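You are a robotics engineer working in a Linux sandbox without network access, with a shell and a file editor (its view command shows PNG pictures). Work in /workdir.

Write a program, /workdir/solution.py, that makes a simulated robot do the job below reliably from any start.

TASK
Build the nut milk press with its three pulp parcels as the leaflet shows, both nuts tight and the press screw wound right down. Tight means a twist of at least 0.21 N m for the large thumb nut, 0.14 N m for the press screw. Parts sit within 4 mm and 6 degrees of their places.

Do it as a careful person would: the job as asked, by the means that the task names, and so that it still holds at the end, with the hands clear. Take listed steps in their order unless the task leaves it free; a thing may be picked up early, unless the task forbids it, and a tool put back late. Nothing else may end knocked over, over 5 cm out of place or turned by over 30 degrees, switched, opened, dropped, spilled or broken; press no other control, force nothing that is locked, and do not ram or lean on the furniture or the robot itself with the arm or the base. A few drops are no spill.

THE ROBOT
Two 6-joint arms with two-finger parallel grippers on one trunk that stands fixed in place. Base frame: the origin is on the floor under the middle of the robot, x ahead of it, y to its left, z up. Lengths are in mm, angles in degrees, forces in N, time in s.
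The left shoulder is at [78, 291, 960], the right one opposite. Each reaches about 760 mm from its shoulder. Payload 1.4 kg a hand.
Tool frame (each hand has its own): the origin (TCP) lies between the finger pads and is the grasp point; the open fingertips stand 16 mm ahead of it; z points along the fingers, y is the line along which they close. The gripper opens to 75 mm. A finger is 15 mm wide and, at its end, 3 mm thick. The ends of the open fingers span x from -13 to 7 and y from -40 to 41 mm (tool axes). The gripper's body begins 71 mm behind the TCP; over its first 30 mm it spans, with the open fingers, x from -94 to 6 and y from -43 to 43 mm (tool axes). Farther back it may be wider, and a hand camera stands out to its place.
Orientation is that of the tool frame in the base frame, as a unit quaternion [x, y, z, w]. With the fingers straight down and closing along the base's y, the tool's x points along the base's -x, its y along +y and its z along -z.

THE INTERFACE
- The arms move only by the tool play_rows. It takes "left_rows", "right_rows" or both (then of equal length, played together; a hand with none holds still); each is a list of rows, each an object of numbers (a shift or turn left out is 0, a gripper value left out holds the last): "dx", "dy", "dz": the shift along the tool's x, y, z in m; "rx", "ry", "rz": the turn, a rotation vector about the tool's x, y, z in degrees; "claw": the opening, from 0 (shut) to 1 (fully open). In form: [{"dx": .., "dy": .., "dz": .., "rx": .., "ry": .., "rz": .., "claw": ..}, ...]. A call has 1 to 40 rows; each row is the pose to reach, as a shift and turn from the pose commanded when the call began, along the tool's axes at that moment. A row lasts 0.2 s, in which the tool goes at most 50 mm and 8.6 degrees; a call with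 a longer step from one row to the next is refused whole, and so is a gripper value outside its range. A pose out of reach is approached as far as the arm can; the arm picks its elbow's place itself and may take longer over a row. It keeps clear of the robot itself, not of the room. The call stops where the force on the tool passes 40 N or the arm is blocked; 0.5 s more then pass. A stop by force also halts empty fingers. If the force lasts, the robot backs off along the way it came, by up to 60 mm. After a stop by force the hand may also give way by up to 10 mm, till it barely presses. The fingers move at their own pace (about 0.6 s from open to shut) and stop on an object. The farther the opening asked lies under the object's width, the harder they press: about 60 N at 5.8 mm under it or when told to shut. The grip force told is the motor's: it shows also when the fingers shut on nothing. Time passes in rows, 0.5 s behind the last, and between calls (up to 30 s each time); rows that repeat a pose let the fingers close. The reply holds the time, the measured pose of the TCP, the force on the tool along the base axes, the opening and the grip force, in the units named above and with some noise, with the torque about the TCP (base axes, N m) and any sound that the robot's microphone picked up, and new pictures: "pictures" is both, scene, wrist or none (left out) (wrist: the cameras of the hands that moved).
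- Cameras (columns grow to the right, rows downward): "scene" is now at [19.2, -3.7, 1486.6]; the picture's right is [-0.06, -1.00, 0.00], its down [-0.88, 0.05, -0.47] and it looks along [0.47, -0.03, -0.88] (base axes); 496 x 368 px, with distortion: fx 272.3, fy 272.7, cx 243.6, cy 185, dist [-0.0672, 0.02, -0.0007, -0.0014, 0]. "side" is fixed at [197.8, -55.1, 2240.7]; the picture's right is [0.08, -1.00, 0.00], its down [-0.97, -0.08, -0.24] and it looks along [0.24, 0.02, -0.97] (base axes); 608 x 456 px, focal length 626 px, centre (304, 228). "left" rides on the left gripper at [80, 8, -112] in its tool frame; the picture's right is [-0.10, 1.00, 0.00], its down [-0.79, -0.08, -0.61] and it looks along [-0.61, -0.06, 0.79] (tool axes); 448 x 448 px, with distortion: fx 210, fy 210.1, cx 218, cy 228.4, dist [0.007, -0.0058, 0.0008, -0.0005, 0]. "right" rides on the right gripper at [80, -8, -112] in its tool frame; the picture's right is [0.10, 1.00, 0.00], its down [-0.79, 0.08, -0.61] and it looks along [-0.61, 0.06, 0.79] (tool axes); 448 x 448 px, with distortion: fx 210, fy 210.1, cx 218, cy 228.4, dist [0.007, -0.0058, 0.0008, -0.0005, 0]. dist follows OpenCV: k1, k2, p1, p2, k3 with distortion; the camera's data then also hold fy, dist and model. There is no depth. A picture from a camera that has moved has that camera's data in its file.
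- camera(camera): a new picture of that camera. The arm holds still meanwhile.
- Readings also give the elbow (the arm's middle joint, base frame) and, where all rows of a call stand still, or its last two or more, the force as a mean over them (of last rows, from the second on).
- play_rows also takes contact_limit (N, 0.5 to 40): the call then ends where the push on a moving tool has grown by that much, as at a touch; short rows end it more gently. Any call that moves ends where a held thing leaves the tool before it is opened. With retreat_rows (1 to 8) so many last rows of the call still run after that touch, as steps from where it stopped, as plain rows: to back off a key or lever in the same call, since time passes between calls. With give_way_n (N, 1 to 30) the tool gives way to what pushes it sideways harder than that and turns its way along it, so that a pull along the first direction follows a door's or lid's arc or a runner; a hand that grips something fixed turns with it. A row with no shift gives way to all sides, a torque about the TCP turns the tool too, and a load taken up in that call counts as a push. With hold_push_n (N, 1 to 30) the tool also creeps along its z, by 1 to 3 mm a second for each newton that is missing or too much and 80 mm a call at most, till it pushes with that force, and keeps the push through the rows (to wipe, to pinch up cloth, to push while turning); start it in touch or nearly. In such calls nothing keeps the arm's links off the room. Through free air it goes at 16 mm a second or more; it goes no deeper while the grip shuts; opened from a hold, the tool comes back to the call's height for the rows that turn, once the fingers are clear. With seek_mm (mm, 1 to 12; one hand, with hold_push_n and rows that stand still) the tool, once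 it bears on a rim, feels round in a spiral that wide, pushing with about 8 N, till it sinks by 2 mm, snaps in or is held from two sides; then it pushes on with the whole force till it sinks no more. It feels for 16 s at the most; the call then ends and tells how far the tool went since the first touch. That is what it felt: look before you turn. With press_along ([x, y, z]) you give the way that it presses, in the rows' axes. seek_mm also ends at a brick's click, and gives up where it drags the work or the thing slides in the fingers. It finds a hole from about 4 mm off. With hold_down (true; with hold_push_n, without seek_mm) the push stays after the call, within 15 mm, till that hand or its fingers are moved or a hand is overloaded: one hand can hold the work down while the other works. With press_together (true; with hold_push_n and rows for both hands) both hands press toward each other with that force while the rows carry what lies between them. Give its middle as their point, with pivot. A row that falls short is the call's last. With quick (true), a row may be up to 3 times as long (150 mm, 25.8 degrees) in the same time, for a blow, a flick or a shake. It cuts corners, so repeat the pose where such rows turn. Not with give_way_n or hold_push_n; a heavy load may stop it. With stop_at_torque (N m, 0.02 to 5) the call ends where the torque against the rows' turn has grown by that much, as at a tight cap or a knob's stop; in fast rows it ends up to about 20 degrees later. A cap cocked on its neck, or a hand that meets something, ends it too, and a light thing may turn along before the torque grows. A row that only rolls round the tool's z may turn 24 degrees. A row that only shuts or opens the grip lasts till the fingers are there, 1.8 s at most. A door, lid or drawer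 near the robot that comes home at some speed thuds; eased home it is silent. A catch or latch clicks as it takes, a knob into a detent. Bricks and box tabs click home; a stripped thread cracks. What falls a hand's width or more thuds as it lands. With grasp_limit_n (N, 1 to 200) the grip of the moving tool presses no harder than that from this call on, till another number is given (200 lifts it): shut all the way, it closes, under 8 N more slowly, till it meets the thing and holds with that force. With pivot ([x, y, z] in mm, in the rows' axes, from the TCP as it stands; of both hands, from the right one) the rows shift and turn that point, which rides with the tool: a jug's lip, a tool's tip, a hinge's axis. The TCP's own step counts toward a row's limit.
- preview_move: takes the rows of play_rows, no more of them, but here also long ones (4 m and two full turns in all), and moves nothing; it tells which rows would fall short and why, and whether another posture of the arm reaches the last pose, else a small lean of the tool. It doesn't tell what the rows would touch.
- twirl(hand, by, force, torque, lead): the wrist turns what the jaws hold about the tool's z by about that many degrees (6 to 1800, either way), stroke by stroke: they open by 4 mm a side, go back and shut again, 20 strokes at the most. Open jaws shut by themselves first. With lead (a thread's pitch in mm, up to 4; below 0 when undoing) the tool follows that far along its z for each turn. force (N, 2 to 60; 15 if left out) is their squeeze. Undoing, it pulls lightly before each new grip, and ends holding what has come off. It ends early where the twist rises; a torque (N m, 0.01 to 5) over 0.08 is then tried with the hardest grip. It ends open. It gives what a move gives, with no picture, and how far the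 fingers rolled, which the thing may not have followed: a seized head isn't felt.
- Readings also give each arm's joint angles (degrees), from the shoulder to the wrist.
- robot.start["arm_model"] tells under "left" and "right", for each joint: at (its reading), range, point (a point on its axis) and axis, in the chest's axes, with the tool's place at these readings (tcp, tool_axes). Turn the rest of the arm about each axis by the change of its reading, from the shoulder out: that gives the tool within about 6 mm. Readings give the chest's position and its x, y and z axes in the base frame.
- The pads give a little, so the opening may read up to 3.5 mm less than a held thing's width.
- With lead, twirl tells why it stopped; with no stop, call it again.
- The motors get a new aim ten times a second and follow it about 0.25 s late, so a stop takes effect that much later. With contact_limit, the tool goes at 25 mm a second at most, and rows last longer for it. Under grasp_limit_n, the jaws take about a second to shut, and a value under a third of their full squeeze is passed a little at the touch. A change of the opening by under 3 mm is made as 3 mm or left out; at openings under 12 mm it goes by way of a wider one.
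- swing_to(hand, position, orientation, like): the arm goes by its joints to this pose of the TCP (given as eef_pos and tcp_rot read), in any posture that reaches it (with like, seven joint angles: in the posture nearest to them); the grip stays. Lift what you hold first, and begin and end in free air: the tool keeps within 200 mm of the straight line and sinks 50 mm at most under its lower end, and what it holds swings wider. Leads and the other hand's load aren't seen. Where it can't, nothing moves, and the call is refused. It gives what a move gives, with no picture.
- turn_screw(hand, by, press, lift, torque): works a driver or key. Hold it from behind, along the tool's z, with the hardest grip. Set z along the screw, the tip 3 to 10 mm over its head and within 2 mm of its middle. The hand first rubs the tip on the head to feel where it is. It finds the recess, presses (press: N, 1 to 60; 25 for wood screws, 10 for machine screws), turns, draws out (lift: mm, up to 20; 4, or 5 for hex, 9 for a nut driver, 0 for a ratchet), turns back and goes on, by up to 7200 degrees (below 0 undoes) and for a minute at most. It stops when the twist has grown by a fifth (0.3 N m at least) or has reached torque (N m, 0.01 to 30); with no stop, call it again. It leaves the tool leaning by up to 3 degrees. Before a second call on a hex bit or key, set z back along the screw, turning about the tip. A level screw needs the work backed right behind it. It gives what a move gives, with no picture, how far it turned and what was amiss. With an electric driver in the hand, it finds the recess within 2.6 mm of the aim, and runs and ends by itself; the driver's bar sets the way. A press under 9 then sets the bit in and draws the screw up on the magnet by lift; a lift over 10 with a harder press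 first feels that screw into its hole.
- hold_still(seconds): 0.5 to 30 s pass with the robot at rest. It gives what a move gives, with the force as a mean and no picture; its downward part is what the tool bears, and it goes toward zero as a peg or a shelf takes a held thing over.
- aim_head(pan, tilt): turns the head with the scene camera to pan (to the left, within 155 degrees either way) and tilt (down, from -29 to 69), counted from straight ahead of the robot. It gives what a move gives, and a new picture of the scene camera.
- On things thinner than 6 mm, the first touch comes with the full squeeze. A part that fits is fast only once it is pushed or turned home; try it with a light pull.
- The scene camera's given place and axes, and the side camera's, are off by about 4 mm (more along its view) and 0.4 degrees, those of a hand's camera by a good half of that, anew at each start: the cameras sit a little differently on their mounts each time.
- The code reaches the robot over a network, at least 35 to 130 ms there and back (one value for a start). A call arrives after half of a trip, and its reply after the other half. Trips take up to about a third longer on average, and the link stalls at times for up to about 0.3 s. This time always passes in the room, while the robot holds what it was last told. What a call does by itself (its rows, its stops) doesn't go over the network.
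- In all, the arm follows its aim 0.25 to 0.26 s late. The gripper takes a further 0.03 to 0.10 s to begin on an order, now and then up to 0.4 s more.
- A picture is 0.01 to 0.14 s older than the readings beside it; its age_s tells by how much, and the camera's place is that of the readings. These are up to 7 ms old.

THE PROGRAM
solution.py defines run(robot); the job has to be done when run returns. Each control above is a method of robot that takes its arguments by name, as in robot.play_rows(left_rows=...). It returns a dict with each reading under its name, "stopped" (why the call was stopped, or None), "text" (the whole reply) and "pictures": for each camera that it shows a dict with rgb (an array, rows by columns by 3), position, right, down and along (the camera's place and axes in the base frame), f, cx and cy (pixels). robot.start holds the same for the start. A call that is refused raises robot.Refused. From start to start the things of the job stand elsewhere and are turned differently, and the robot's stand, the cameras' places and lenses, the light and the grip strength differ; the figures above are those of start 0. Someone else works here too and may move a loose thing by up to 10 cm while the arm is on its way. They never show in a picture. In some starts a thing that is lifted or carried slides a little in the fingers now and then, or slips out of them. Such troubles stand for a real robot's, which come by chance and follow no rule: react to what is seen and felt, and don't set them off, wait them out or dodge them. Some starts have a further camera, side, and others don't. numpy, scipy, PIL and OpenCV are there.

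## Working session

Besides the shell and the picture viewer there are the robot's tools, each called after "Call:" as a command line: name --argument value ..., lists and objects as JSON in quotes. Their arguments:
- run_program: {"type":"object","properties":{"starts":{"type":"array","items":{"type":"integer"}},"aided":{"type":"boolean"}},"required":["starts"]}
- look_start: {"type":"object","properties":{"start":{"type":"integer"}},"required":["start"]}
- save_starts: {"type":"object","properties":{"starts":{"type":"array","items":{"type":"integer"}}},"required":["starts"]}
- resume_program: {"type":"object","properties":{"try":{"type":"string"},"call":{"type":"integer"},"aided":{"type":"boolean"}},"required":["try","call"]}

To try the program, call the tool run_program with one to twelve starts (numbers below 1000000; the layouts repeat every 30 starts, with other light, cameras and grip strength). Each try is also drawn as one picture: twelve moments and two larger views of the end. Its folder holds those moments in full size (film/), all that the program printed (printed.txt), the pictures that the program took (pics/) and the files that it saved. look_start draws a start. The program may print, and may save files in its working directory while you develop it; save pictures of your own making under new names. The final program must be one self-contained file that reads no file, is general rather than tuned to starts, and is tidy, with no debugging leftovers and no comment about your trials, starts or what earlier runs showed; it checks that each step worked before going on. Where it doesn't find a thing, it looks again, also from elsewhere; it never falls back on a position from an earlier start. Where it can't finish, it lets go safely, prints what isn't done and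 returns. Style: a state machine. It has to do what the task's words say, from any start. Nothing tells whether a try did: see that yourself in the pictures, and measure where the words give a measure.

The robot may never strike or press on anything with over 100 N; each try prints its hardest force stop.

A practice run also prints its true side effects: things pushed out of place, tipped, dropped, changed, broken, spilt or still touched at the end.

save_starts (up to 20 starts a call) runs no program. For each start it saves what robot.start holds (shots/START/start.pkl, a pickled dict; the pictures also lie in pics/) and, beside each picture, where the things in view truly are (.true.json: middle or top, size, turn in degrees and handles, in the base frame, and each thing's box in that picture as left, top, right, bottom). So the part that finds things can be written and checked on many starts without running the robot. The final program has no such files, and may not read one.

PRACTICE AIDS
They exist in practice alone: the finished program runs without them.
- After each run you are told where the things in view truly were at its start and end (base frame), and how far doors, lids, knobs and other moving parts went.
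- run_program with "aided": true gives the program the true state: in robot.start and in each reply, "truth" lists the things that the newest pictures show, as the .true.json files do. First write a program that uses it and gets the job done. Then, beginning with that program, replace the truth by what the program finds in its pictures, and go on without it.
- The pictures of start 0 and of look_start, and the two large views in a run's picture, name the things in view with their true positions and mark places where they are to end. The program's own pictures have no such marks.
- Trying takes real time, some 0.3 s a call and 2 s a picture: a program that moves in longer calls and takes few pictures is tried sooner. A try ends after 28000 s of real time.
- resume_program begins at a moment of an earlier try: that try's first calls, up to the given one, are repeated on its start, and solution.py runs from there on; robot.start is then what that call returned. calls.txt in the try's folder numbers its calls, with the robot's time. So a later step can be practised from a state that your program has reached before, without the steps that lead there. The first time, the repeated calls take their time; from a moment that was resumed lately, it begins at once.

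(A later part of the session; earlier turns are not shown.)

```bash
cd /workdir; cat src/i_haul.py
```

```text
# ------------------------------------------------------------------ bringing the base and far parts within reach

# Here complex numbers stand for points on the table and for turns.
POSTS = np.array([-POST_X, POST_X]) + 1j * POST_Y
BASE_MIDDLE, BASE_GYRATION = 10j, 130.0


def planar(T):
    return complex(*T[:2, 3]), np.exp(1j * np.radians(yaw_of(T)))


def on_table(place, turn=1):
    return flat(place.real, place.imag, TABLE, np.angle(turn, deg=True))


def post_at(T, post):
    place, turn = planar(T)
    return place + turn * POSTS[post]


def slide(place, turn, pin, step, middle=BASE_MIDDLE, gyration=BASE_GYRATION):
    """Where a thing gets to when its point pin is drawn by a short step."""
    lever = turn * (pin - middle)
    turned = turn * np.exp(1j * (np.conj(lever) * step).imag / (gyration ** 2 + np.abs(lever) ** 2))
    return place + step + (turn - turned) * pin, turned


def dragged(T, pin, shift, *drag):
    """The poses that a thing goes through while its point pin is drawn straight by shift."""
    n, state, poses = int(abs(shift) / 15) + 1, planar(T), []
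    for _ in range(n):
        state = slide(*state, pin, shift / n, *drag)
        poses.append(on_table(*state))
    return poses


def cells(points):
    return tuple(index.T for index in Chart.cell(np.stack([points.real, points.imag], -1)))


class Sweep:
    """Tells, by one bit for each, which other things a sliding thing comes within a margin of."""

    def __init__(self, world, thing, margin):
        self.outline = thing.shape.outline
        self.things = [other for other in world.known if other is not thing and other not in world.press]
        self.bits = np.zeros(Chart.CELLS, np.int32)
        place, turn = planar(thing.T)
        for i, other in enumerate(self.things):
            room = distances(~covered([other.shape.footprint(other.T)]))
            self.bits |= (room < np.clip(room[cells(place + turn * self.outline)].min() - 4, -1, margin)) << i

    def cells(self, places, turns):
        return cells(places[:, None] + turns[:, None] * self.outline)

    def hits(self, cells):
        return np.bitwise_or.reduce(self.bits[cells], axis=1)

    def each(self, hits):
        return (hits[:, None] >> np.arange(len(self.things))) & 1

    def touched(self, poses):
        """The things that are met at these poses, each with the number of the first such pose."""
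        hits = self.each(self.hits(self.cells(*np.array([planar(T) for T in poses]).T)))
        return dict(sorted(((thing, hit.argmax()) for thing, hit in zip(self.things, hits.T) if hit.any()), key=lambda item: item[1]))


class Site:
    """Plans how the left arm draws the base by its posts to where it can work on it."""
    POST, STEP = (a.ravel() for a in np.meshgrid([0, 1], np.r_[40 * 1j ** (np.arange(12) / 3), 18 * 1j ** (np.arange(6) / 1.5)]))

    def __init__(self, world, arm):
        self.world, self.root = world, complex(*arm.root[:2])
        self.sweep, self.wide = Sweep(world, world.base, 12), Sweep(world, world.base, 26)
        self.blocked = ~world.table & (Chart.GRID[:, 0] > 500).reshape(Chart.CELLS)
        kinds = np.array([thing.kind for thing in self.sweep.things])
        self.holder, self.delicate = kinds == 'holder', (kinds == 'holder') | (kinds == 'screw')
        self.reach = max(r for r in range(300, 400, 2) if r == 300 or arm.solve(arm.station(r, 10, TABLE + STUD_Z + 25)) is not None)
        self.prices = np.array([2.5 if thing.kind == 'screw' else 0.5 + thing.shape.size[0] / 300
                                + max(0, abs(planar(thing.T)[0] - self.root) - 500) / 100 for thing in self.sweep.things])

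    def last_cost(self, place, turn):
        """What speaks against leaving the base so: above all, the hand has to stand upright over both posts."""
        posts = np.array([place + turn * post - self.root for post in POSTS])
        skew = wrap(np.angle(turn / posts.mean(0), deg=True) - 90, 180)
        far, near = np.maximum(np.abs(posts).max(0) - self.reach + 14, 0), np.maximum(310 - np.abs(posts.mean(0)), 0)
        overhang = self.world.near_edge - (place[:, None] + turn[:, None] * self.sweep.outline).real.min(1)
        return ((far / 12) ** 2 + (near / 15) ** 2 + (skew / 14) ** 4 + (np.angle(place - self.root, deg=True) / 25) ** 2
                + np.maximum(overhang - 20, 0) / 40 + (self.brink(place, turn) / 10) ** 2)

    def brink(self, place, turn):
        return np.maximum(self.world.near_edge + 65 - (place + turn * BASE_MIDDLE).real, 0)

    def advance(self, nodes, numbers):
        """The nodes that follow by one step."""
        old = np.repeat(nodes, len(self.POST))
        new, step = old.copy(), np.tile(self.STEP, len(nodes))
        new['post'], new['parent'] = np.tile(self.POST, len(nodes)), np.repeat(numbers, len(self.POST))
        new['place'], new['turn'] = place, turn = slide(old['place'], old['turn'], POSTS[new['post']], step)
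        post, outline = place + turn * POSTS[new['post']], self.sweep.cells(place, turn)
        new['hits'] |= self.sweep.hits(outline)
        hit, reach = self.sweep.each(new['hits'] & ~old['hits']), np.abs(post - self.root)
        new['cost'] += (np.abs(step) / 150 + 0.03 + (new['post'] != old['post']) + 1.5 * np.abs(turn - old['turn']) + hit @ self.prices
                        + 0.4 * self.wide.each(self.wide.hits(outline)) @ self.delicate + np.maximum(reach - 620, 0) / 40)
        return new[(hit @ self.holder == 0) & (reach > 325 + 3 * np.maximum(np.angle(post - self.root, deg=True) - 24, 0))
                   & (post.imag < self.world.wall - 130) & ~self.blocked[outline].any(1)
                   & (self.brink(place, turn) < np.maximum(20, self.brink(old['place'], old['turn'])))
                   & ((turn / planar(self.world.base.T)[1]).real > 0.3)]

    def plan(self, post=-1):
        """A* over the base's poses; gives the steps, each as the post drawn and the pose reached."""
        nodes = np.array([(*planar(self.world.base.T), post, 0, 0, -1)],
                         [('place', complex), ('turn', complex), ('post', int), ('hits', int), ('cost', float), ('parent', int)])
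        waiting, seen = np.array([0]), np.full((80, 120, 64, 2), np.inf)
        best, best_cost = 0, self.last_cost(nodes['place'], nodes['turn'])[0]
        while len(waiting):
            bound = nodes['cost'][waiting] + np.maximum(np.abs(nodes['place'][waiting] - self.root) - 330, 0) / 100
            if bound.min() + 0.3 > best_cost:
                break
            now, waiting = waiting[bound < bound.min() + 0.3], waiting[bound >= bound.min() + 0.3]
            new = self.advance(nodes[now], now)
            new = new[np.argsort(new['cost'])]
            keys = np.ravel_multi_index(np.int32([new['place'].real / 16, new['place'].imag / 16 + 60, np.angle(new['turn']) * 10 + 32,
                                                  new['post']]), seen.shape, mode='clip')
            keys, first = np.unique(keys, return_index=True)
            better = new['cost'][first] < seen.flat[keys] - 0.3
            new = new[first[better]]
            seen.flat[keys[better]] = new['cost']
            total = new['cost'] + self.last_cost(new['place'], new['turn'])
            if len(new) and total.min() < best_cost:
                best, best_cost = len(nodes) + total.argmin(), total.min()
            nodes, waiting = np.concatenate([nodes, new]), np.r_[waiting, len(nodes) + np.arange(len(new))]
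        if self.last_cost(nodes['place'][[best]], nodes['turn'][[best]]) > 20:
            raise Trouble('no way to bring the base within reach')
        steps = []
        while best:
            steps.insert(0, (nodes['post'][best], on_table(nodes['place'][best], nodes['turn'][best])))
            best = nodes['parent'][best]
        return steps

    def in_the_way(self, steps):
        return self.sweep.touched([T for _, T in steps])

    def clear_part(self, steps, tolerated):
        """The steps up to the first that meets a thing which isn't tolerated."""
        return steps and steps[:min([n for thing, n in self.in_the_way(steps).items() if thing not in tolerated], default=None)]


def first_leg(steps):
    """The poses up to the first change of post."""
    return [T for _, T in takewhile(lambda step: step[0] == steps[0][0], steps)]


def post_grip(arm, point, height, tilt):
    return tool((point.real, point.imag, TABLE + height), bearing((point.real, point.imag) - arm.root[:2]), tilt)


def choose_post_grip(world, arm, post, poses):
    """The height and tilt at which the arm can hold the post through the most of these poses of the base."""
    scenes = [(post_at(T, post), Obstacles(world, world.press, [(world.base.shape, T)])) for T in [world.base.T] + poses]
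    found = []
    for height in (85, 95, 110, 125):
        for tilt in range(45, 75, 5):
            postures = []
            for point, obstacles in scenes:
                q = arm.solve(post_grip(arm, point, height, tilt), 3)
                if q is None or not obstacles.allow(arm, q, 44, EASY):
                    break
                postures.append(q)
            if len(postures) > 1:
                found.append((max(map(strain, postures)) + height / 4 + abs(tilt - 58) / 5 - 20 * len(postures), height, tilt))
    if not found:
        raise Trouble('no grip on the post')
    return min(found)[1:]


def takeable(arms, obstacles, kind, T):
    return any(options(arm, obstacles, GRASPS[kind], turns(kind, T), HOVER, most=1) for arm in arms)


def hook_points(shape, outward):
    """Where shut fingers can draw a part in: the point, how far their tips reach past it, and a cost."""
    found = [((-outward * inner + (0, 0, high)), min(4, inner / 3), 4) for _, _, inner, _, _, high in shape.tubes if inner and high < 20]
    if not shape.period:
        return found + [(outward * shape.size[0] / 2 + (0, 0, shape.size[2]), 6, 0)]
    (_, length), (_, width), (_, top) = shape.boxes[0]
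    for x in np.linspace(-1, 1, 7) * (length - 14):
        found += [(np.array([x, np.sign(outward[1]) * y, top]), past, cost) for y, past, cost in ((width, 6, 0), (12 - width, 0, 30))]
    return found


def choose_hook(arm, obstacles, point, past):
    """A pose in which the side of the shut fingers lies on this point, their tips past it."""
    for tilt in range(30, 63, 2):
        for roll in (-90, 90, -60, 60):
            T = tool(point, bearing(point - arm.root), tilt, roll)
            T = T @ flat(3, (2.8 + past / 3) * np.sign(T[2, 1]), past - 14)
            q = arm.solve(T, 1)
            if q is not None and arm.solve(raised(T, 30)) is not None and obstacles.allow(arm, q, 0):
                return T


def choose_drag(world, arms, thing):
    """How to draw a far part nearer: the arm, its pose, the shift, the part's poses on the way, and what they meet."""
    obstacles, sweep, found = Obstacles(world, [thing]), Sweep(world, thing, 6), []
    for arm in arms:
        outward = inv(thing.T)[:3, :3] @ rot('z', bearing(thing.T[:3, 3] - arm.root))[:, 0]
        for pin, past, price in hook_points(thing.shape, outward):
            point = apply(thing.T, pin)
            hook = choose_hook(arm, obstacles, point, past)
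            for veer in (0, -20, 20, -40, 40) if hook is not None else ():
                for far in (50, 85, 120):
                    shift = rot('z', bearing(arm.root - point) + veer)[:, 0] * far
                    poses = [thing.T] + dragged(thing.T, complex(*pin[:2]), complex(*shift[:2]), 0, 0.3 * np.hypot(*thing.shape.size[:2]))
                    blocking, end = sweep.touched(poses), arm.solve(shifted(hook, shift))
                    if end is not None and obstacles.allow(arm, end, 0):
                        cost = price + (180 - tilt_of(hook)) / 4 + abs(veer) / 8 - far / 30 + 14 * len(blocking) + strain(arm.solve(hook)) / 4
                        found.append((cost, arm, hook, shift, poses, list(blocking)))
    found = sorted(found, key=lambda each: each[0])[:30]
    return min(found, key=lambda each: each[0] - 10 * takeable(arms, obstacles, thing.kind, each[4][-1]))[1:] if found else None


def choose_move(world, arms, thing, wanted, kept=()):
    """The arm, grasp, start and free spot for moving a part to where the left arm has one of the wanted grasps."""
    kind, obstacles, found = thing.kind, Obstacles(world, [thing]), []
    places, room, spare = Floor(world, [thing], kept).spots(kind)
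    for arm in [thing.arm] if thing.arm else arms:
        picks = as_held(thing) if thing.arm else options(arm, obstacles, GRASPS[kind], turns(kind, thing.T), HOVER)
        reach = [np.linalg.norm(places[:, :2, 3] - each.root[:2], axis=1) for each in (arms[0], arm)]
        price = (np.linalg.norm(places[:, :2, 3] - thing.place[:2, 3], axis=1) / 40
                 + (spare / 1.5 if kept and thing.shape.size[0] > 200 else np.maximum(0, 36 - room))
                 + np.maximum(0, reach[0] - 430) / 8 + np.maximum(0, 250 - reach[0]) / 4 + np.maximum(0, reach[1] - 480) / 12)
        for each, r in zip((arms[0], arm), reach) if thing.shape.period else ():
            price += np.maximum(0, r - 430) * np.abs(((places[:, :2, 3] - each.root[:2]) * places[:, :2, 1]).sum(1)) / r / 5
        tried, feasible = [], 0
        for i in np.argsort(price) if picks else ():
            if any(np.all(np.less(gap(places[i], T), (28, 20))) for T in tried):
                continue
            tried.append(places[i])
            ends = turns(kind, places[i])
            puts = options(arm, obstacles, picks, ends, HOVER, most=2)
            if puts:
                later = options(arms[0], obstacles, wanted, ends, HOVER, most=1)
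                grasp = min(puts, key=lambda grasp: puts[grasp][0] + picks[grasp][0])
                cost = price[i] + (puts[grasp][0] + picks[grasp][0]) / 3 + sum(wanted[each][0] + later[each][0] for each in later) / 2
                found.append((cost + 60 * (not later), arm, grasp, picks[grasp][1], puts[grasp][1]))
                feasible += bool(later or not wanted)
            if feasible >= 10 or len(tried) >= 250:
                break
    return min(found, key=lambda each: each[0]) if found else None
```

```bash
cd /workdir; cat src/f_arm.py src/g_plan.py
```

```text
# ------------------------------------------------------------------ moving an arm

class Trouble(Exception):
    """A step didn't work; it may be tried again."""


class Arm:
    """Drives one arm by its joints, making up for their friction and for the errors of their readings."""
    # Errors: the arm's foot, the joints' zeros, their give under load, the tool, and what is left at the present pose.
    PRIOR = np.array([9, 9, 3, 0.5, 0.6, 0.7, 1, 1, 1, 2.8, 2.8, 2.8, 0.01, 0.1, 0.12, 0.3, 0.3, 0.3,
                      1.2, 1.2, 2, 0.4, 0.4, 0.4, 0.8, 0.8, 0.8, 0.25, 0.25, 0.25])
    PULSE_GAIN = np.array([1.0, 1.2, 1.3, 0.7, 0.7, 0.6])
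    # Points of the hand, and how far each keeps from the robot's stand and from the column of the arm's first joint.
    HAND = np.array([(80, 0, -112, 44, 90), (0, 45, 0, 38, 90), (0, -45, 0, 38, 90), (-20, 45, -50, 52, 105),
                     (-20, -45, -50, 52, 105), (-44, 0, -166, 75, 125), (-44, 0, -240, 75, 125)], float)
    STAND = np.array([90.0, 122, -125])

    def __init__(self, robot, world, name):
        self.robot, self.world, self.name = robot, world, name
        self.side = 1 if name == 'left' else -1
        self.root = np.array([60.0, 300.0 * self.side, 960.0])
        self.mount, self.calibrated = camera_mount(self.side), False
        self.errors, self.slots = np.zeros(len(self.PRIOR)), world.allot(self.PRIOR)
        self.errors[15:17] = 0.67
        self.both = [self]
        self.friction, self.sag = FRICTION.copy(), SAG.copy()
        self.threshold = np.tile(1.5 * FRICTION, (2, 1))
        self.held, self.grasp, self.q = None, None, np.zeros(6)
        self.adrift = False            # it was stopped, so the motors' aim is only roughly known
        self.shunned = []              # tool poses at which something went wrong
        self.read(robot.start)
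        self.aim, self.last_seen_from = self.q.copy(), self.q.copy()

    def station(self, reach, heading, height, tilt=0.0, roll=0.0):
        """A tool pose given from the arm's foot; heading and roll count outward."""
        heading *= self.side
        return tool(np.r_[self.root[:2] + reach * rot('z', heading)[:2, 0], height], heading, tilt, roll * self.side)

    def read(self, reply):
        r = reply[self.name + '_joint angles']
        q = np.array([-self.side * r[0], r[1], r[3], r[4], self.side * (r[5] - 90), -self.side * r[6]])
        J = np.radians(jacobian(self.root, q)[:3] * 1000)
        miss = reply[self.name + '_eef_pos'] - forward(self.root, q)[:3, 3]
        q += J.T @ np.linalg.solve(J @ J.T + 4 * np.eye(3), miss)
        self.q = np.clip(self.q, q - PLAY, q + PLAY)
        self.opening, self.squeeze = reply[self.name + '_opening'], reply[self.name + '_gripper_force']
        self.reply = reply

    # -- the true pose

    def true_pose(self, q, errors=None):
        e = self.errors if errors is None else errors
        T, points, axes = chain(self.root, q)
        centres = np.array([(points[1] + points[2]) / 2, (points[2] + points[3]) / 2, points[4], apply(T, np.array([-44, 0, -90.0]))])
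        weights = np.array([0.0137, 0.0098, 0.0069, 0.0069]) * (np.arange(6)[:, None] < (2, 3, 5, 6))
        levers = weights @ centres - weights.sum(1)[:, None] * points
        load = levers[:, 0] * axes[:, 1] - levers[:, 1] * axes[:, 0]
        bent = forward(np.zeros(3), q + e[6:12] + e[12:18] * load)
        return shifted(twist(e[:6]) @ bent @ twist(e[18:24] + e[24:]), self.root)

    def camera_derivatives(self, q):
        back = inv(self.true_pose(q) @ self.mount)
        return np.array([untwist(back @ self.true_pose(q, self.errors + 0.01 * unit) @ self.mount) * 100
                         for unit in np.eye(len(self.errors))]).T

    def age_errors(self, q):
        """What the error model left over at the last picture holds the less, the farther the arm has gone since."""
        keep = 0.9 * np.exp(-np.linalg.norm(q - self.last_seen_from) / 40)
        self.last_seen_from = q
        local, cov = slice(self.slots.stop - 6, self.slots.stop), self.world.cov
        self.errors[-6:] *= keep
        cov[local] *= keep
        cov[:, local] *= keep
        cov[local, local] += np.diag(self.PRIOR[-6:] ** 2 * (1 - keep ** 2))

    def doubt(self):
        """Allows for a tool that is farther off than the error model can explain."""
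        local = slice(self.slots.stop - 6, self.slots.stop)
        self.world.cov[local, local] += np.diag(self.PRIOR[-6:] ** 2 * 12)

    @property
    def pose(self):
        return self.true_pose(self.q)

    def solve(self, T, margin=0.0, rounds=2):
        """The readings at which the tool truly is at T; None if it can't get there."""
        q = inverse(self.root, T)
        for share in (0.02, 0.05):
            if q is None:
                q = inverse(self.root, shifted(T, share * (self.root - T[:3, 3])))
        if not within_limits(q, -18):
            return None
        for _ in range(rounds):
            q = inverse(self.root, T @ inv(self.true_pose(q)) @ forward(self.root, q))
            if q is None:
                return None
        return q if within_limits(q, margin) and self.spares_body(T) else None

    def spares_body(self, T):
        points = (apply(T, self.HAND[:, :3]) - self.root) * (1, self.side, 1)
        stand, column = np.maximum(points - self.STAND, 0), np.c_[points[:, :2], np.maximum(points[:, 2] - 40, 0)]
        return (np.linalg.norm([stand, column], axis=2).T > self.HAND[:, 3:]).all()

    def reachable(self, T):
        """The pose T; if that lies just beyond the arm's reach, it is leant outward and drawn in a little."""
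        outward, across = rot('z', bearing(T[:3, 3] - self.root))[:, :2].T
        poses = (pose(twist(np.r_[0, 0, 0, -across * min(slack, 4)])[:3, :3] @ T[:3, :3], T[:3, 3] - outward * max(slack - 4, 0))
                 for slack in (0, 1, 2, 3, 4, 8, 12, 16, 20))
        return next((U for U in poses if self.solve(U) is not None), T)

    # -- rows

    def rows(self, aims, claw=None):
        back = inv(forward(self.root, self.aim))
        rows = []
        for aim in aims:
            step = untwist(back @ forward(self.root, aim)) * (0.001, 0.001, 0.001, 1, 1, 1)
            rows.append(dict(zip(('dx', 'dy', 'dz', 'rx', 'ry', 'rz'), step.tolist())))
            if claw is not None:
                rows[-1]['claw'] = float(np.clip(claw / 75, 0, 1))
        return rows

    def send(self, aims, claw=None, **options):
        """Gives the motors these aims, one for each row."""
        steps, last = [], self.aim
        for aim in np.clip(aims, JOINT_LOW - (1.5, 1.5, 8, 1.5, 1.5, 1.5), JOINT_HIGH + 1.1):
            distance, angle = gap(forward(self.root, last), forward(self.root, aim))
            n = int(max(distance / 46, angle / 8)) + 1
            steps += [last + (aim - last) * (i + 1) / n for i in range(n)]
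            last = aim
        for i in range(0, len(steps), 40):
            part = steps[i:i + 40]
            self.read(self.robot.play_rows(**{self.name + '_rows': self.rows(part, claw)}, **options))
            self.aim = part[-1]
            if self.reply['stopped'] or any('out of reach' in key for key in self.reply):
                self.aim, self.adrift, why = self.q.copy(), True, self.reply['stopped']
                if not why:
                    self.jump(self.q)
                raise Trouble(f'the {self.name} arm was stopped: {why or "out of reach"}')

    def jump(self, q):
        """Goes to q in free air by an absolute command, after which the motors' aim is known."""
        T = forward(self.root, q)
        self.read(self.robot.swing_to(hand=self.name, position=T[:3, 3].tolist(), orientation=quaternion(T[:3, :3]).tolist()))
        self.aim, self.adrift = q.copy(), False

    def push(self, force, q=None):
        """How much further the aims must lie for the tool to exert this force (N, room axes)."""
        return jacobian(self.root, self.q if q is None else q)[:3].T @ force / STIFFNESS

    def balance(self, q):
        """The aims that hold the arm and its load at q without leaning on the friction."""
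        return q + self.sag + (self.push((0, 0, PARTS[self.held.kind].weight), q) if self.held else 0)

    def lead(self, goals):
        """Aims that make the joints pass through the goals in spite of their friction, and each joint's last way."""
        at, aim, way, aims = self.q, self.aim, np.zeros(6), []
        for goal in goals:
            moves = np.abs(goal - at) > STILL + PLAY
            way = np.where(moves, np.sign(goal - at), way)
            aim = np.where(moves, self.balance(goal) + way * self.friction, aim)
            at = np.where(moves, goal, at)
            aims.append(aim)
        return aims, way

    def follow(self, goals, claw=None, free=False, **options):
        """Passes through the goals. Where it ends in free air, what it misses by refines friction and sag."""
        aims, way = self.lead(goals)
        travelled = np.abs(goals[-1] - goals[max(0, len(goals) - 6)]) > 1
        self.send(aims + aims[-1:], claw, **options)
        if free:
            miss = np.clip(goals[-1] - self.q, -0.8, 0.8) * travelled
            self.sag += 0.12 * miss
            self.friction = np.clip(self.friction + 0.12 * miss * way, 0.5 * FRICTION, 1.7 * FRICTION)

    def relax(self, claw=None, rows=1, **options):
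        """Puts every aim in the middle of its joint's friction, so that nothing creeps or presses."""
        self.send([self.balance(self.q)] * rows, claw, **options)

    def grip(self, opening, **options):
        """Moves the fingers alone and waits for them."""
        self.send([self.aim], opening, **options)
        for _ in range(4):
            before = self.opening
            self.send([self.aim])
            if abs(self.opening - before) < 0.5:
                break

    def pulse(self, change):
        """Moves joints by less than they slip when pulled steadily."""
        before, middle, way = self.q, self.balance(self.q), (change > 0).astype(int)
        moves = np.abs(change) > STILL
        size = moves * np.sign(change) * (self.threshold[way, range(6)] + np.abs(change) / self.PULSE_GAIN)
        self.send([middle + size, middle + moves * change])
        missing = np.clip((change - (self.q - before)) * np.sign(change), -0.5, 0.3) / self.PULSE_GAIN
        self.threshold[way, range(6)] += 0.6 * moves * missing
        self.threshold = np.clip(self.threshold, FRICTION, 2.5 * FRICTION)

    def trim(self, T, tolerance):
        """Works the tool into the pose T by pulses, sparing the three large joints, which tend to overshoot."""
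        goal, J = self.solve(T), jacobian(self.root, self.q) * np.repeat([np.radians(1000), 1.2], 3)[:, None]
        misses = []
        for _ in range(4):
            misses.append(gap(self.pose, T)[0])
            if goal is None or gap(self.pose, T)[0] < tolerance:
                break
            miss, choices = J @ (goal - self.q), []
            for swing, lift, bend in np.ndindex(2, 2, 2):
                change = np.linalg.lstsq(J * (swing, lift, bend, 1, 1, 1), miss, rcond=None)[0]
                choices.append((np.linalg.norm(J @ change - miss) + 0.5 * swing + 0.7 * (lift + bend + lift * bend), change))
            self.pulse(min(choices, key=lambda choice: choice[0])[1])
        trace('     trim', np.array(misses), gap(self.pose, T)[0])

    def pace(self, corners, speed=1.0):
        """Rows along straight stretches of joint space, easing out at the end."""
        dense = [corners[0]]
        for a, b in zip(corners, corners[1:]):
            n = int(np.abs(b - a).max() / 4) + 1
            dense += [a + (b - a) * (i + 1) / n for i in range(n)]
        poses = [forward(self.root, q) for q in dense]
        times = np.cumsum([0] + [max(np.max(np.divide(gap(A, B), (40, 7))), 1e-6) / speed for A, B in zip(poses, poses[1:])])
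        n = int(times[-1]) + 2
        share = np.r_[0.4, np.ones(n - 2), 0.5, 0.15]
        moments = np.cumsum(share) / share.sum() * times[-1]
        return list(np.array([np.interp(moments, times, column) for column in np.array(dense).T]).T)

    def line(self, T, speed=0.4):
        """Rows along the straight line from the tool's pose to T."""
        start = self.pose
        n = int(np.max(np.divide(gap(start, T), (10, 3)))) + 1
        corners = [self.solve(between(start, T, (i + 1) / n)) for i in range(n)]
        if any(q is None for q in corners):
            raise Trouble(f'the {self.name} arm does not reach along a line')
        return self.pace([self.q] + corners, speed)

    # -- looking

    def view(self):
        """A new picture of the hand's camera."""
        view = View(self.robot.camera(camera=self.name)['pictures'][self.name])
        view.q, view.opening = self.q, self.opening
        return view

    def take_in(self, view):
        pieces = [piece - (0, 0, 1) for piece in finger_pieces(view.opening)] + [box_corners(box) + (0, 0, 4) for box in PALM]
        view.blank([apply(inv(self.mount), piece) for piece in pieces], 2)
        self.world.observe(view, self, view.q)
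        return view

    def look(self):
        return self.take_in(self.view())

    def find_mount(self, views):
        """Finds the camera's place on the hand from the open fingers, which are the same in all these views."""
        view = views[0]
        shared = view.smooth
        view.smooth = np.median([each.smooth for each in views], axis=0).astype(np.float32)
        prior, shift = np.diag([2.0, 2.0, 4, 0.15, 0.15, 0.15]) ** 2, np.zeros(6)
        for spread in (None, 2, 1.5, 1.2, 1, 0.8, 0.8):
            view.T = camera_mount(self.side) @ twist(shift)
            edges = Edges(view, finger_outline(view.opening), np.eye(4), masked=False)
            uv, moves, _ = edges.linearise(inv(view.T))
            if spread is None:
                shift = best_shift(view, uv, edges.normals, moves, prior)
            else:
                offsets, trust = edges.match(uv, spread)
                shift = np.linalg.solve(np.linalg.inv(prior) + moves.T @ (moves * trust[:, None]),
                                        moves.T @ (trust * (offsets + moves @ shift)))
        self.mount, self.calibrated, view.smooth = camera_mount(self.side) @ twist(shift), True, shared


# ------------------------------------------------------------------ keeping clear, and choosing grasps

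class Hold:
    """A way to pinch a part: at (x, y), the jaws moving across the given directions, the tips down to low."""

    def __init__(self, x, y, directions, width, low, high, cost=0.0, final=True):
        self.x, self.y, self.directions, self.width, self.low, self.high = x, y, directions, width, low, high
        self.cost, self.final = cost, final        # final: good enough for setting it on the press


class Part:
    def __init__(self, weight, squeeze, holds):
        self.weight, self.squeeze, self.holds = weight, squeeze, holds


def along(places, width, low, high):
    return [Hold(x, 0, [0], width, low, high, abs(x) / 2, abs(x) <= 40) for x in sorted({*places, *np.negative(places)})]


def around(width, low, high):
    return [Hold(0, 0, [0], width, low, high)]


PARTS = {
    'cup': Part(0.4, 20, around(55, 20, 36)),
    'sieve': Part(0.4, 20, around(57, 13, 24)),
    'pan': Part(1.5, 200, [Hold(0, -67, [90, 270], 20, 1, 11)]
                + [Hold(x, y, [90, 270], 2, 4, 17, 30, False) for x in (-69, 69) for y in (-30, 0, 30)]
                + [Hold(x, y, [0, 180], 2, 4, 17, 30, False) for x in (-40, 40) for y in (-47, 47)]),
    'short rack': Part(0.4, 200, along([0, 15, 22, 30, 50], 56, 2, 10)),
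    'parcel': Part(0.6, 5, along([0, 10, 18, 25], 52, 2.5, 16)),
    'rack': Part(0.5, 200, along([0, 10, 20, 35, 60, 85], 56, 0.5, 8)),
    'board': Part(1.0, 200, along([0, 10, 20, 35, 60, 85], 56, 1, 11)),
    'block': Part(0.2, 30, around(36, 7, 16)),
    'bar': Part(1.5, 200, along([0, 20, 40, 70], 34, 2, 14)),
    'collar': Part(0.2, 30, around(22, 1, 8)),
    'nut': Part(0.5, 30, around(30, 5.5, 15)),
    'screw': Part(0.5, 30, around(45, 39, 53)),
}
TILTS = (0, 8, -8, 15, -15, 22, -22, 30, -30, 38, 45, 50, 55)


class Grasp:
    """The tool's pose in a part's frame, leaning about the line along which the jaws close."""

    def __init__(self, hold, direction, tilt):
        self.hold, self.tilt = hold, tilt
        self.opening = min(72, hold.width + 22)
        self.cost = hold.cost + abs(tilt) / 3 + (tilt / 10) ** 2
        R = tool((0, 0, 0), direction, tilt)[:3, :3]
        pad = R @ (-1.5, 0, 16 - (hold.high - hold.low) / 2)
        lowest = min((R @ (x, 0, 16))[2] for x in FINGER[0, 1:3])
        self.T = pose(R, (hold.x - pad[0], hold.y - pad[1], hold.low - lowest))


def as_held(thing):
    """The ways in which a held part counts as taken: as it is seen to sit in the fingers, else as it was gripped."""
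    grasp = copy(thing.arm.grasp)
    grasp.T = inv(thing.T)
    return {grasp: (0, None), thing.arm.grasp: (60, None)}


GRASPS = {kind: sorted((Grasp(hold, direction, tilt) for hold in part.holds for direction in hold.directions for tilt in TILTS),
                       key=lambda grasp: grasp.cost) for kind, part in PARTS.items()}


def turns(kind, T):
    """The poses that look the same as T."""
    return [T @ flat(0, 0, 0, yaw) for yaw in np.arange(0, 360, SHAPES[kind].period or 15)]


def grid_in(box, step):
    axes = [np.linspace(low, high, int((high - low) / step) + 2) for low, high in box]
    points = np.array(np.meshgrid(*axes)).reshape(3, -1).T
    return points[((points == box[:, 0]) | (points == box[:, 1])).any(1)]


def finger_points():
    points = []
    for z in np.r_[16:-20:-3, -20:-68:-6]:
        x0, x1, thick = (np.interp(-z, -FINGER[:, 0], column) for column in FINGER[:, 1:].T)
        points += [(x, y, z) for x in np.linspace(x0, x1, int((x1 - x0) / 7) + 2) for y in np.linspace(0, thick, int(thick / 12) + 2)]
    return np.array(points)


# Room to keep beside and under the fingers, the hand and the axis of the arm.
TIGHT = (2, -1), (4, 3), (36, 34)
EASY = (2, -1), (12, 8), (36, 34)
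NARROW = (4, 6), (4, 5), (36, 34)
ROOMY = (12, 14), (14, 14), (46, 46)


class Obstacles:
    """Height maps of the scene, widened by several margins."""
    CELL, CORNER, CELLS = 2.0, np.array([-300.0, -1000.0]), (700, 1050)
    FINGER = finger_points()
    CAMERA = grid_in(np.array([[-12, 12], [-12, 12], [-22, 2]], float), 11)
    PALM = np.vstack([grid_in(PALM[0], 10), grid_in(np.array([[-10, 70], [-8, 8], [-130, -118]], float), 10)])

    def __init__(self, world, without=(), extra=()):
        self.wall = world.wall
        self.prisms = [(box_corners([(-300, 135), (-450, 450), (0,)])[:, :2], 895.0),
                       (box_corners([(-300, 1100), (self.wall, 1100), (0,)])[:, :2], 2000.0)]
        standing = [(thing.shape, thing.T) for thing in world.known if not thing.arm and thing not in without] + list(extra)
        pieces = world.leaflet_pieces() + [piece for shape, T in standing for piece in shape.pieces(T)]
        self.prisms += [(corners[:, :2], corners[:, 2].max()) for corners in pieces]
        self.prisms.sort(key=lambda prism: prism[1])
        self.maps = {}

    def heights(self, points, margin):
        if margin not in self.maps:
            heights = self.maps[margin] = np.full(self.CELLS, TABLE, np.float32)
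            for outline, top in self.prisms:
                hull = cv2.convexHull(np.round((outline - self.CORNER)[:, ::-1] / self.CELL * 16).astype(np.int32))
                cv2.fillConvexPoly(heights, hull, float(top), shift=4)
                cv2.polylines(heights, [hull], True, float(top), max(1, int(2 * margin / self.CELL)), shift=4)
        i = np.clip(np.round((points[:, :2] - self.CORNER) / self.CELL), 0, np.subtract(self.CELLS, 1)).astype(int)
        return self.maps[margin][i[:, 0], i[:, 1]]

    def above(self, points, margin, clearance):
        return (points[:, 2] >= self.heights(points, margin) + clearance).all()

    def allow(self, arm, q, opening, margins=TIGHT, load=None, T=None):
        """Whether fingers, hand, forearm and load are clear at q."""
        T = arm.true_pose(q) if T is None else T
        half = self.FINGER + (0, opening / 2, 0)
        if not self.above(apply(T, np.vstack([half, half * (1, -1, 1)])), *margins[0]) or not arm.spares_body(T):
            return False
        if not self.above(apply(T, np.vstack([self.PALM, apply(arm.mount, self.CAMERA)])), *margins[1]):
            return False
        if load and not self.above(apply(T @ load.T, load.shape.surface), *margins[0]):
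            return False
        _, points, axes = chain(arm.root, q)
        balls = [points[2] + (points[3] - points[2]) * share for share in np.linspace(0, 1, 8)]
        balls += [points[4], points[4] - 58 * axes[4], apply(T, np.array([-44, 0, -128.0]))]
        return points[3:, 1].max() < self.wall - 95 and self.above(np.array(balls), *margins[2])


def strain(q):
    """A cost that grows near the joints' limits."""
    return np.sum(np.maximum(0, (5, 5, 20, 8, 12, 16) - room_of(q)) ** 2) / 20 + abs(q[5]) / 30 + abs(q[4]) / 10


def best_pose(arm, obstacles, grasp, places, rise, snug=False):
    """The cost and the best of these poses of a part at which the arm can hold it so and lift it straight up."""
    found = []
    for T in places:
        q = inverse(arm.root, T @ grasp.T)
        if within_limits(q, -3):
            failures = sum(np.all(np.less(gap(raised(T @ grasp.T, rise), U), (40, 10))) for U in arm.shunned)
            found.append((strain(q) + 12 * failures, failures, T))
    opening, best = grasp.hold.width + 10 if snug else grasp.opening, None
    for _, failures, T in sorted(found, key=lambda each: each[0]):
        q, high = (arm.solve(raised(T @ grasp.T, height), 1.5, rounds=1) for height in (0, rise))
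        if q is not None and high is not None:
            cost = max(strain(q), strain(high) / 2) + 12 * failures
            if obstacles.allow(arm, q, opening, EASY, T=T @ grasp.T):
                return cost, T
            if not best and obstacles.allow(arm, q, opening, T=T @ grasp.T):
                best = cost + 25, T
    return best


def route(arm, obstacles, goal, opening):
    """Corners in joint space that lead to the goal: up from both ends, swung and drawn in as far as needed, and across."""
    tucked = inverse(arm.root, tool(arm.root + (290, 0, 85), 0, 12))

    def passable(a, b):
        n = int(np.max(np.abs(b - a) / (2, 2, 3, 5, 6, 8))) + 1
        return all(obstacles.allow(arm, a + (b - a) * i / n, opening, margins, arm.held) for i in range(n + 1))

    def exits(q):
        climb, found = [q], []
        while len(climb) < 13 and (top := arm.solve(raised(arm.true_pose(q), 20 * len(climb)), rounds=1)) is not None:
            climb.append(top)
        for n in sorted({*range(0, len(climb), 2), len(climb) - 1}):
            for swing in swings:
                path = climb[:n + 1] + [climb[n] + (swing, 0, 0, 0, 0, 0)]
                inner = last = climb[n]
                for share in (0, 0.3, 0.6, 1):
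                    last, inner = inner, path[-1] + share * (tucked - path[-1]) * (0, 1, 1, 1, 1, 0)
                    if not passable(last, inner):
                        break
                    found.append((20 * n + 300 * share + 10 * abs(swing), path + [inner]))
        return found

    for margins, swings in ((ROOMY, [0]), (ROOMY, [-12, 0, 12]), (NARROW, [-12, 0, 12])):
        if passable(arm.q, goal):
            return [arm.q, goal]
        outs, backs = exits(arm.q), exits(goal)
        for _, out, back in sorted(((a + b, out, back) for a, out in outs for b, back in backs), key=lambda pair: pair[0]):
            if passable(out[-1], back[-1]):
                return out + back[::-1]


def options(arm, obstacles, grasps, places, rise, snug=False, most=None):
    """The cheapest of these grasps with which the arm holds a part at one of the places, as {grasp: (cost, place)}."""
    found = {}
    if min(np.linalg.norm(T[:2, 3] - arm.root[:2]) for T in places) < 790:
        for grasp in grasps:
            best = best_pose(arm, obstacles, grasp, places, rise, snug)
            if best:
                found[grasp] = (grasp.cost + best[0], best[1])
                if len(found) == most:
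                    break
    return dict(sorted(found.items(), key=lambda item: item[1][0]))


def covered(outlines):
    """The cells of the chart that lie within these convex outlines."""
    mask = np.zeros(Chart.CELLS, np.uint8)
    for outline in outlines:
        cv2.fillConvexPoly(mask, np.int32((outline - Chart.CORNER)[:, ::-1] / Chart.CELL * 16), 1, shift=4)
    return mask > 0


def distances(free):
    return cv2.distanceTransform(np.uint8(free), cv2.DIST_L2, 5) * Chart.CELL


class Floor:
    """How far each spot of the table is from the nearest thing, kept outline or edge."""

    def __init__(self, world, without=(), kept=()):
        outlines = [thing.shape.footprint(thing.T) for thing in world.things if not thing.arm and thing not in without]
        self.room = distances(np.pad(world.table & ~covered(outlines + list(kept)), 1))[1:-1, 1:-1]

    def spots(self, kind):
        """Free places for a part, and the least and the mean room round each."""
        shape = SHAPES[kind]
        xy = np.mgrid[200:760:14, -420:860:14].reshape(2, -1).T
        xy = xy[self.room[Chart.cell(xy)] > shape.size[:2].min() / 2 + 14]
        places = np.array([flat(x, y, TABLE, yaw) for x, y in xy for yaw in range(0, int(shape.period) or 1, 15)]).reshape(-1, 4, 4)
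        outline = shape.outline
        points = np.einsum('nij,kj->nki', places[:, :2, :2], np.c_[outline.real, outline.imag]) + places[:, None, :2, 3]
        room = self.room[Chart.cell(points.reshape(-1, 2))].reshape(len(places), len(outline))
        free = room.min(1) > 17
        return places[free], room[free].min(1), room[free].mean(1)
```

```bash
cd /workdir; diff w/src_023/i_haul.py src/i_haul.py; diff w/src_023/f_arm.py src/f_arm.py; diff w/src_023/g_plan.py src/g_plan.py
```

```text
230,231c230
<         picks = ({arm.grasp.as_held(thing): (0, None), arm.grasp: (60, None)} if thing.arm else
<                  options(arm, obstacles, GRASPS[kind], turns(kind, thing.T), HOVER))
---
>         picks = as_held(thing) if thing.arm else options(arm, obstacles, GRASPS[kind], turns(kind, thing.T), HOVER)
250c249
<                 feasible += bool(later)
---
>                 feasible += bool(later or not wanted)
93c93
<         if not within_limits(q, -8):
---
>         if not within_limits(q, -18):
40c40
<     'screw': Part(0.5, 30, around(43, 39, 53)),
---
>     'screw': Part(0.5, 30, around(45, 39, 53)),
57,60c57,62
<     def as_held(self, thing):
<         grasp = copy(self)
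<         grasp.T = inv(thing.T)
<         return grasp
---
> 
> def as_held(thing):
>     """The ways in which a held part counts as taken: as it is seen to sit in the fingers, else as it was gripped."""
>     grasp = copy(thing.arm.grasp)
>     grasp.T = inv(thing.T)
>     return {grasp: (0, None), thing.arm.grasp: (60, None)}
104,106c106,108
<         self.prisms += [(outline, TABLE + 330) for outline in world.leaflet]
<         for shape, T in [(thing.shape, thing.T) for thing in world.known if not thing.arm and thing not in without] + list(extra):
<             self.prisms += [(corners[:, :2], corners[:, 2].max()) for corners in shape.pieces(T)]
---
>         standing = [(thing.shape, thing.T) for thing in world.known if not thing.arm and thing not in without] + list(extra)
>         pieces = world.leaflet_pieces() + [piece for shape, T in standing for piece in shape.pieces(T)]
>         self.prisms += [(corners[:, :2], corners[:, 2].max()) for corners in pieces]
194d195
<     raise Trouble(f'no way for the {arm.name} arm')
```

```bash
cd /workdir; cat dev/load.py | head -90; cat dev/tr.sh
```

```text
import sys,glob,json,pickle,time;sys.path.insert(0,'/workdir/dev')
for f in sorted(glob.glob('/workdir/src/*.py'))+['/workdir/dev/harness.py']: exec(compile(open(f).read(),f,'exec'))
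from plot import *
np.set_printoptions(precision=2,suppress=True,linewidth=200)
KIND={'press base':'base','catch cup':'cup','brass sieve':'sieve','drip pan':'pan','short drain rack':'short rack','pulp parcel':'parcel','long press rack':'rack','pressing board':'board','red thrust block':'block','green cross bar':'bar','steel collar':'collar','large thumb nut':'nut'}
def truth(s):
    th={}
    for f in glob.glob(f'/workdir/shots/{s%30}/pics/*.true.json'):
        for t in json.load(open(f))['things']: th[(t['name'],tuple(t['centre']))]=t
    return [(KIND[t['name']],flat(*t['centre'][:2],TABLE,t['yaw'])@flat(0,18*(t['name']=='drip pan'))) for t in th.values()]
def bright(rgb,z=2,gain=.7): return cv2.resize((255*(rgb/255.)**gain).astype(np.uint8),None,fx=z,fy=z,interpolation=cv2.INTER_CUBIC)
def overlay(view,items,z=2,gain=.7):
    im=bright(view.rgb,z,gain)
    e=cv2.resize(view.free,None,fx=z,fy=z,interpolation=0);im[(cv2.dilate(e,np.ones((2,2)))>e)]=(0,0,255)
    for sh,T in items:
        ed=Edges(view,sh,T,items)
        for p in view.pixels(apply(T,ed.points)): cv2.circle(im,tuple(np.round(((p+.5)*z-.5)*16).astype(int)),int(6*z),(0,255,255),-1,cv2.LINE_AA,4)
    return im
class Run:
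    def __init__(s,name):
        s.dir=glob.glob(f'/workdir/runs/{name}*')[0]; d=pickle.load(open(s.dir+'/log.pkl','rb')); s.log=d['log']; s.points=d['points']; s.sent=d.get('sent'); s.looked={l[0]:l for l in d['looked']}; s.calls={e[3]:e for e in s.log[1:]}
    def job(s,i):
        class R: Refused=KeyError
        return undump(s.points[i][2],R)
    def view(s,call):
        (c,p),=s.calls[call][2]['pictures'].items(); v=View(dict(p,rgb=cv2.imdecode(p['rgb'],1)))
        if call in s.looked:
            _,v.name,v.q,v.opening,v.T,v.mount,v.things=s.looked[call]
            v.blank([apply(inv(v.mount),p) for p in finger_pieces(v.opening)+[box_corners(b)+(0,0,6) for b in PALM]],2)
        return v
    def pics(s): return [c for c,e in s.calls.items() if e[2].get('pictures')]
    def show(s,call,z=1.4,over=True,crop=None):
        v=s.view(call); im=overlay(v,[(SHAPES[t[0]],t[1]) for t in v.things],z) if over and call in s.looked else bright(v.rgb,z)
        if crop: im=np.ascontiguousarray(im[int(crop[1]*z):int(crop[3]*z),int(crop[0]*z):int(crop[2]*z)])
        cv2.putText(im,str(call),(4,16),0,.6,(255,255,0),2); return im
    def rows(s,a,b,arm='left'):
        for c in range(a,b+1):
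            if c in s.calls and arm+'_eef_pos' in s.calls[c][2]:
                name,kw,rep,_=s.calls[c]; print(c,name,len(kw.get(arm+'_rows',[])),rep[arm+'_eef_pos'],[j for i,j in enumerate(rep[arm+'_joint angles']) if i!=2],rep[arm+'_force'],rep[arm+'_wrist_torque'],rep[arm+'_opening'],rep[arm+'_gripper_force'],rep['stopped'] or '')
def replay(r,upto=30):
    """The survey of a logged run, done anew."""
    class R: start=r.log[0][2]; Refused=KeyError
    J=Job(R); views={'left':[],'right':[]}
    for name,kw,rep,c in r.log[1:upto+1]:
        if name=='aim_head': J.world.search(r.view(c),head=True)
        elif name=='camera':
            arm=getattr(J,kw['camera']); v=r.view(c); v.free[2:-2,2:-2]=1; v.q,v.opening=arm.q,arm.opening; views[arm.name].append(v)
        else:
            for arm in J.arms: arm.read(rep)
    for arm in (J.right,J.left):
        arm.find_mount(views[arm.name])
        for v in views[arm.name]: J.world.search(arm.take_in(v))
    return J
def ortho(view,T,z,xr,yr,k=4):
    xs,ys=np.arange(xr[0],xr[1],1/k),np.arange(yr[1],yr[0],-1/k); X,Y=np.meshgrid(xs,ys)
    uv=view.pixels(apply(T,np.c_[X.ravel(),Y.ravel(),np.full(X.size,z)])).reshape(*X.shape,2).astype(np.float32)
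    im=cv2.remap(bright(view.rgb,1),uv[...,0],uv[...,1],cv2.INTER_CUBIC)
    for x in np.arange(np.ceil(xr[0]/10)*10,xr[1],10):
        for y in np.arange(np.ceil(yr[0]/10)*10,yr[1],10): cv2.circle(im,(int((x-xr[0])*k),int((yr[1]-y)*k)),2 if x==0 or y==0 else 1,(0,255,255),-1)
    return im
def true_things(r,c):
    return [(KIND[t['name']],flat(*t['centre'][:2],t['foot_top_z'][0],t['yaw'])@flat(0,18*(t['name']=='drip pan')),t['tilt']) for t in r.calls[c][2]['truth'] if t['name'] in KIND]
def true_on_seat(r,c,step):
    th=true_things(r,c); base=[T for k,T,_ in th if k=='base']
    if not base: return None
    seat=base[0]@step.seat; near=sorted([(np.linalg.norm(T[:3,3]-seat[:3,3]),i) for i,(k,T,_) in enumerate(th) if k==step.kind])
    if not near: return None
    _,T,tilt=th[near[0][1]]; U=inv(seat)@T
    return np.r_[U[:3,3],wrap(yaw_of(U),180) if SHAPES[step.kind].period>=180 else 0,tilt]
# tr.sh RUN FROM TO : the trace between two points
awk -v a="[$2]" -v b="[$3]" '$1==a{p=1} $1==b{p=0} p' /workdir/runs/$1*/trace.txt | grep -v -E "${4:-^zzz}" | cut -c1-${5:-170}
```

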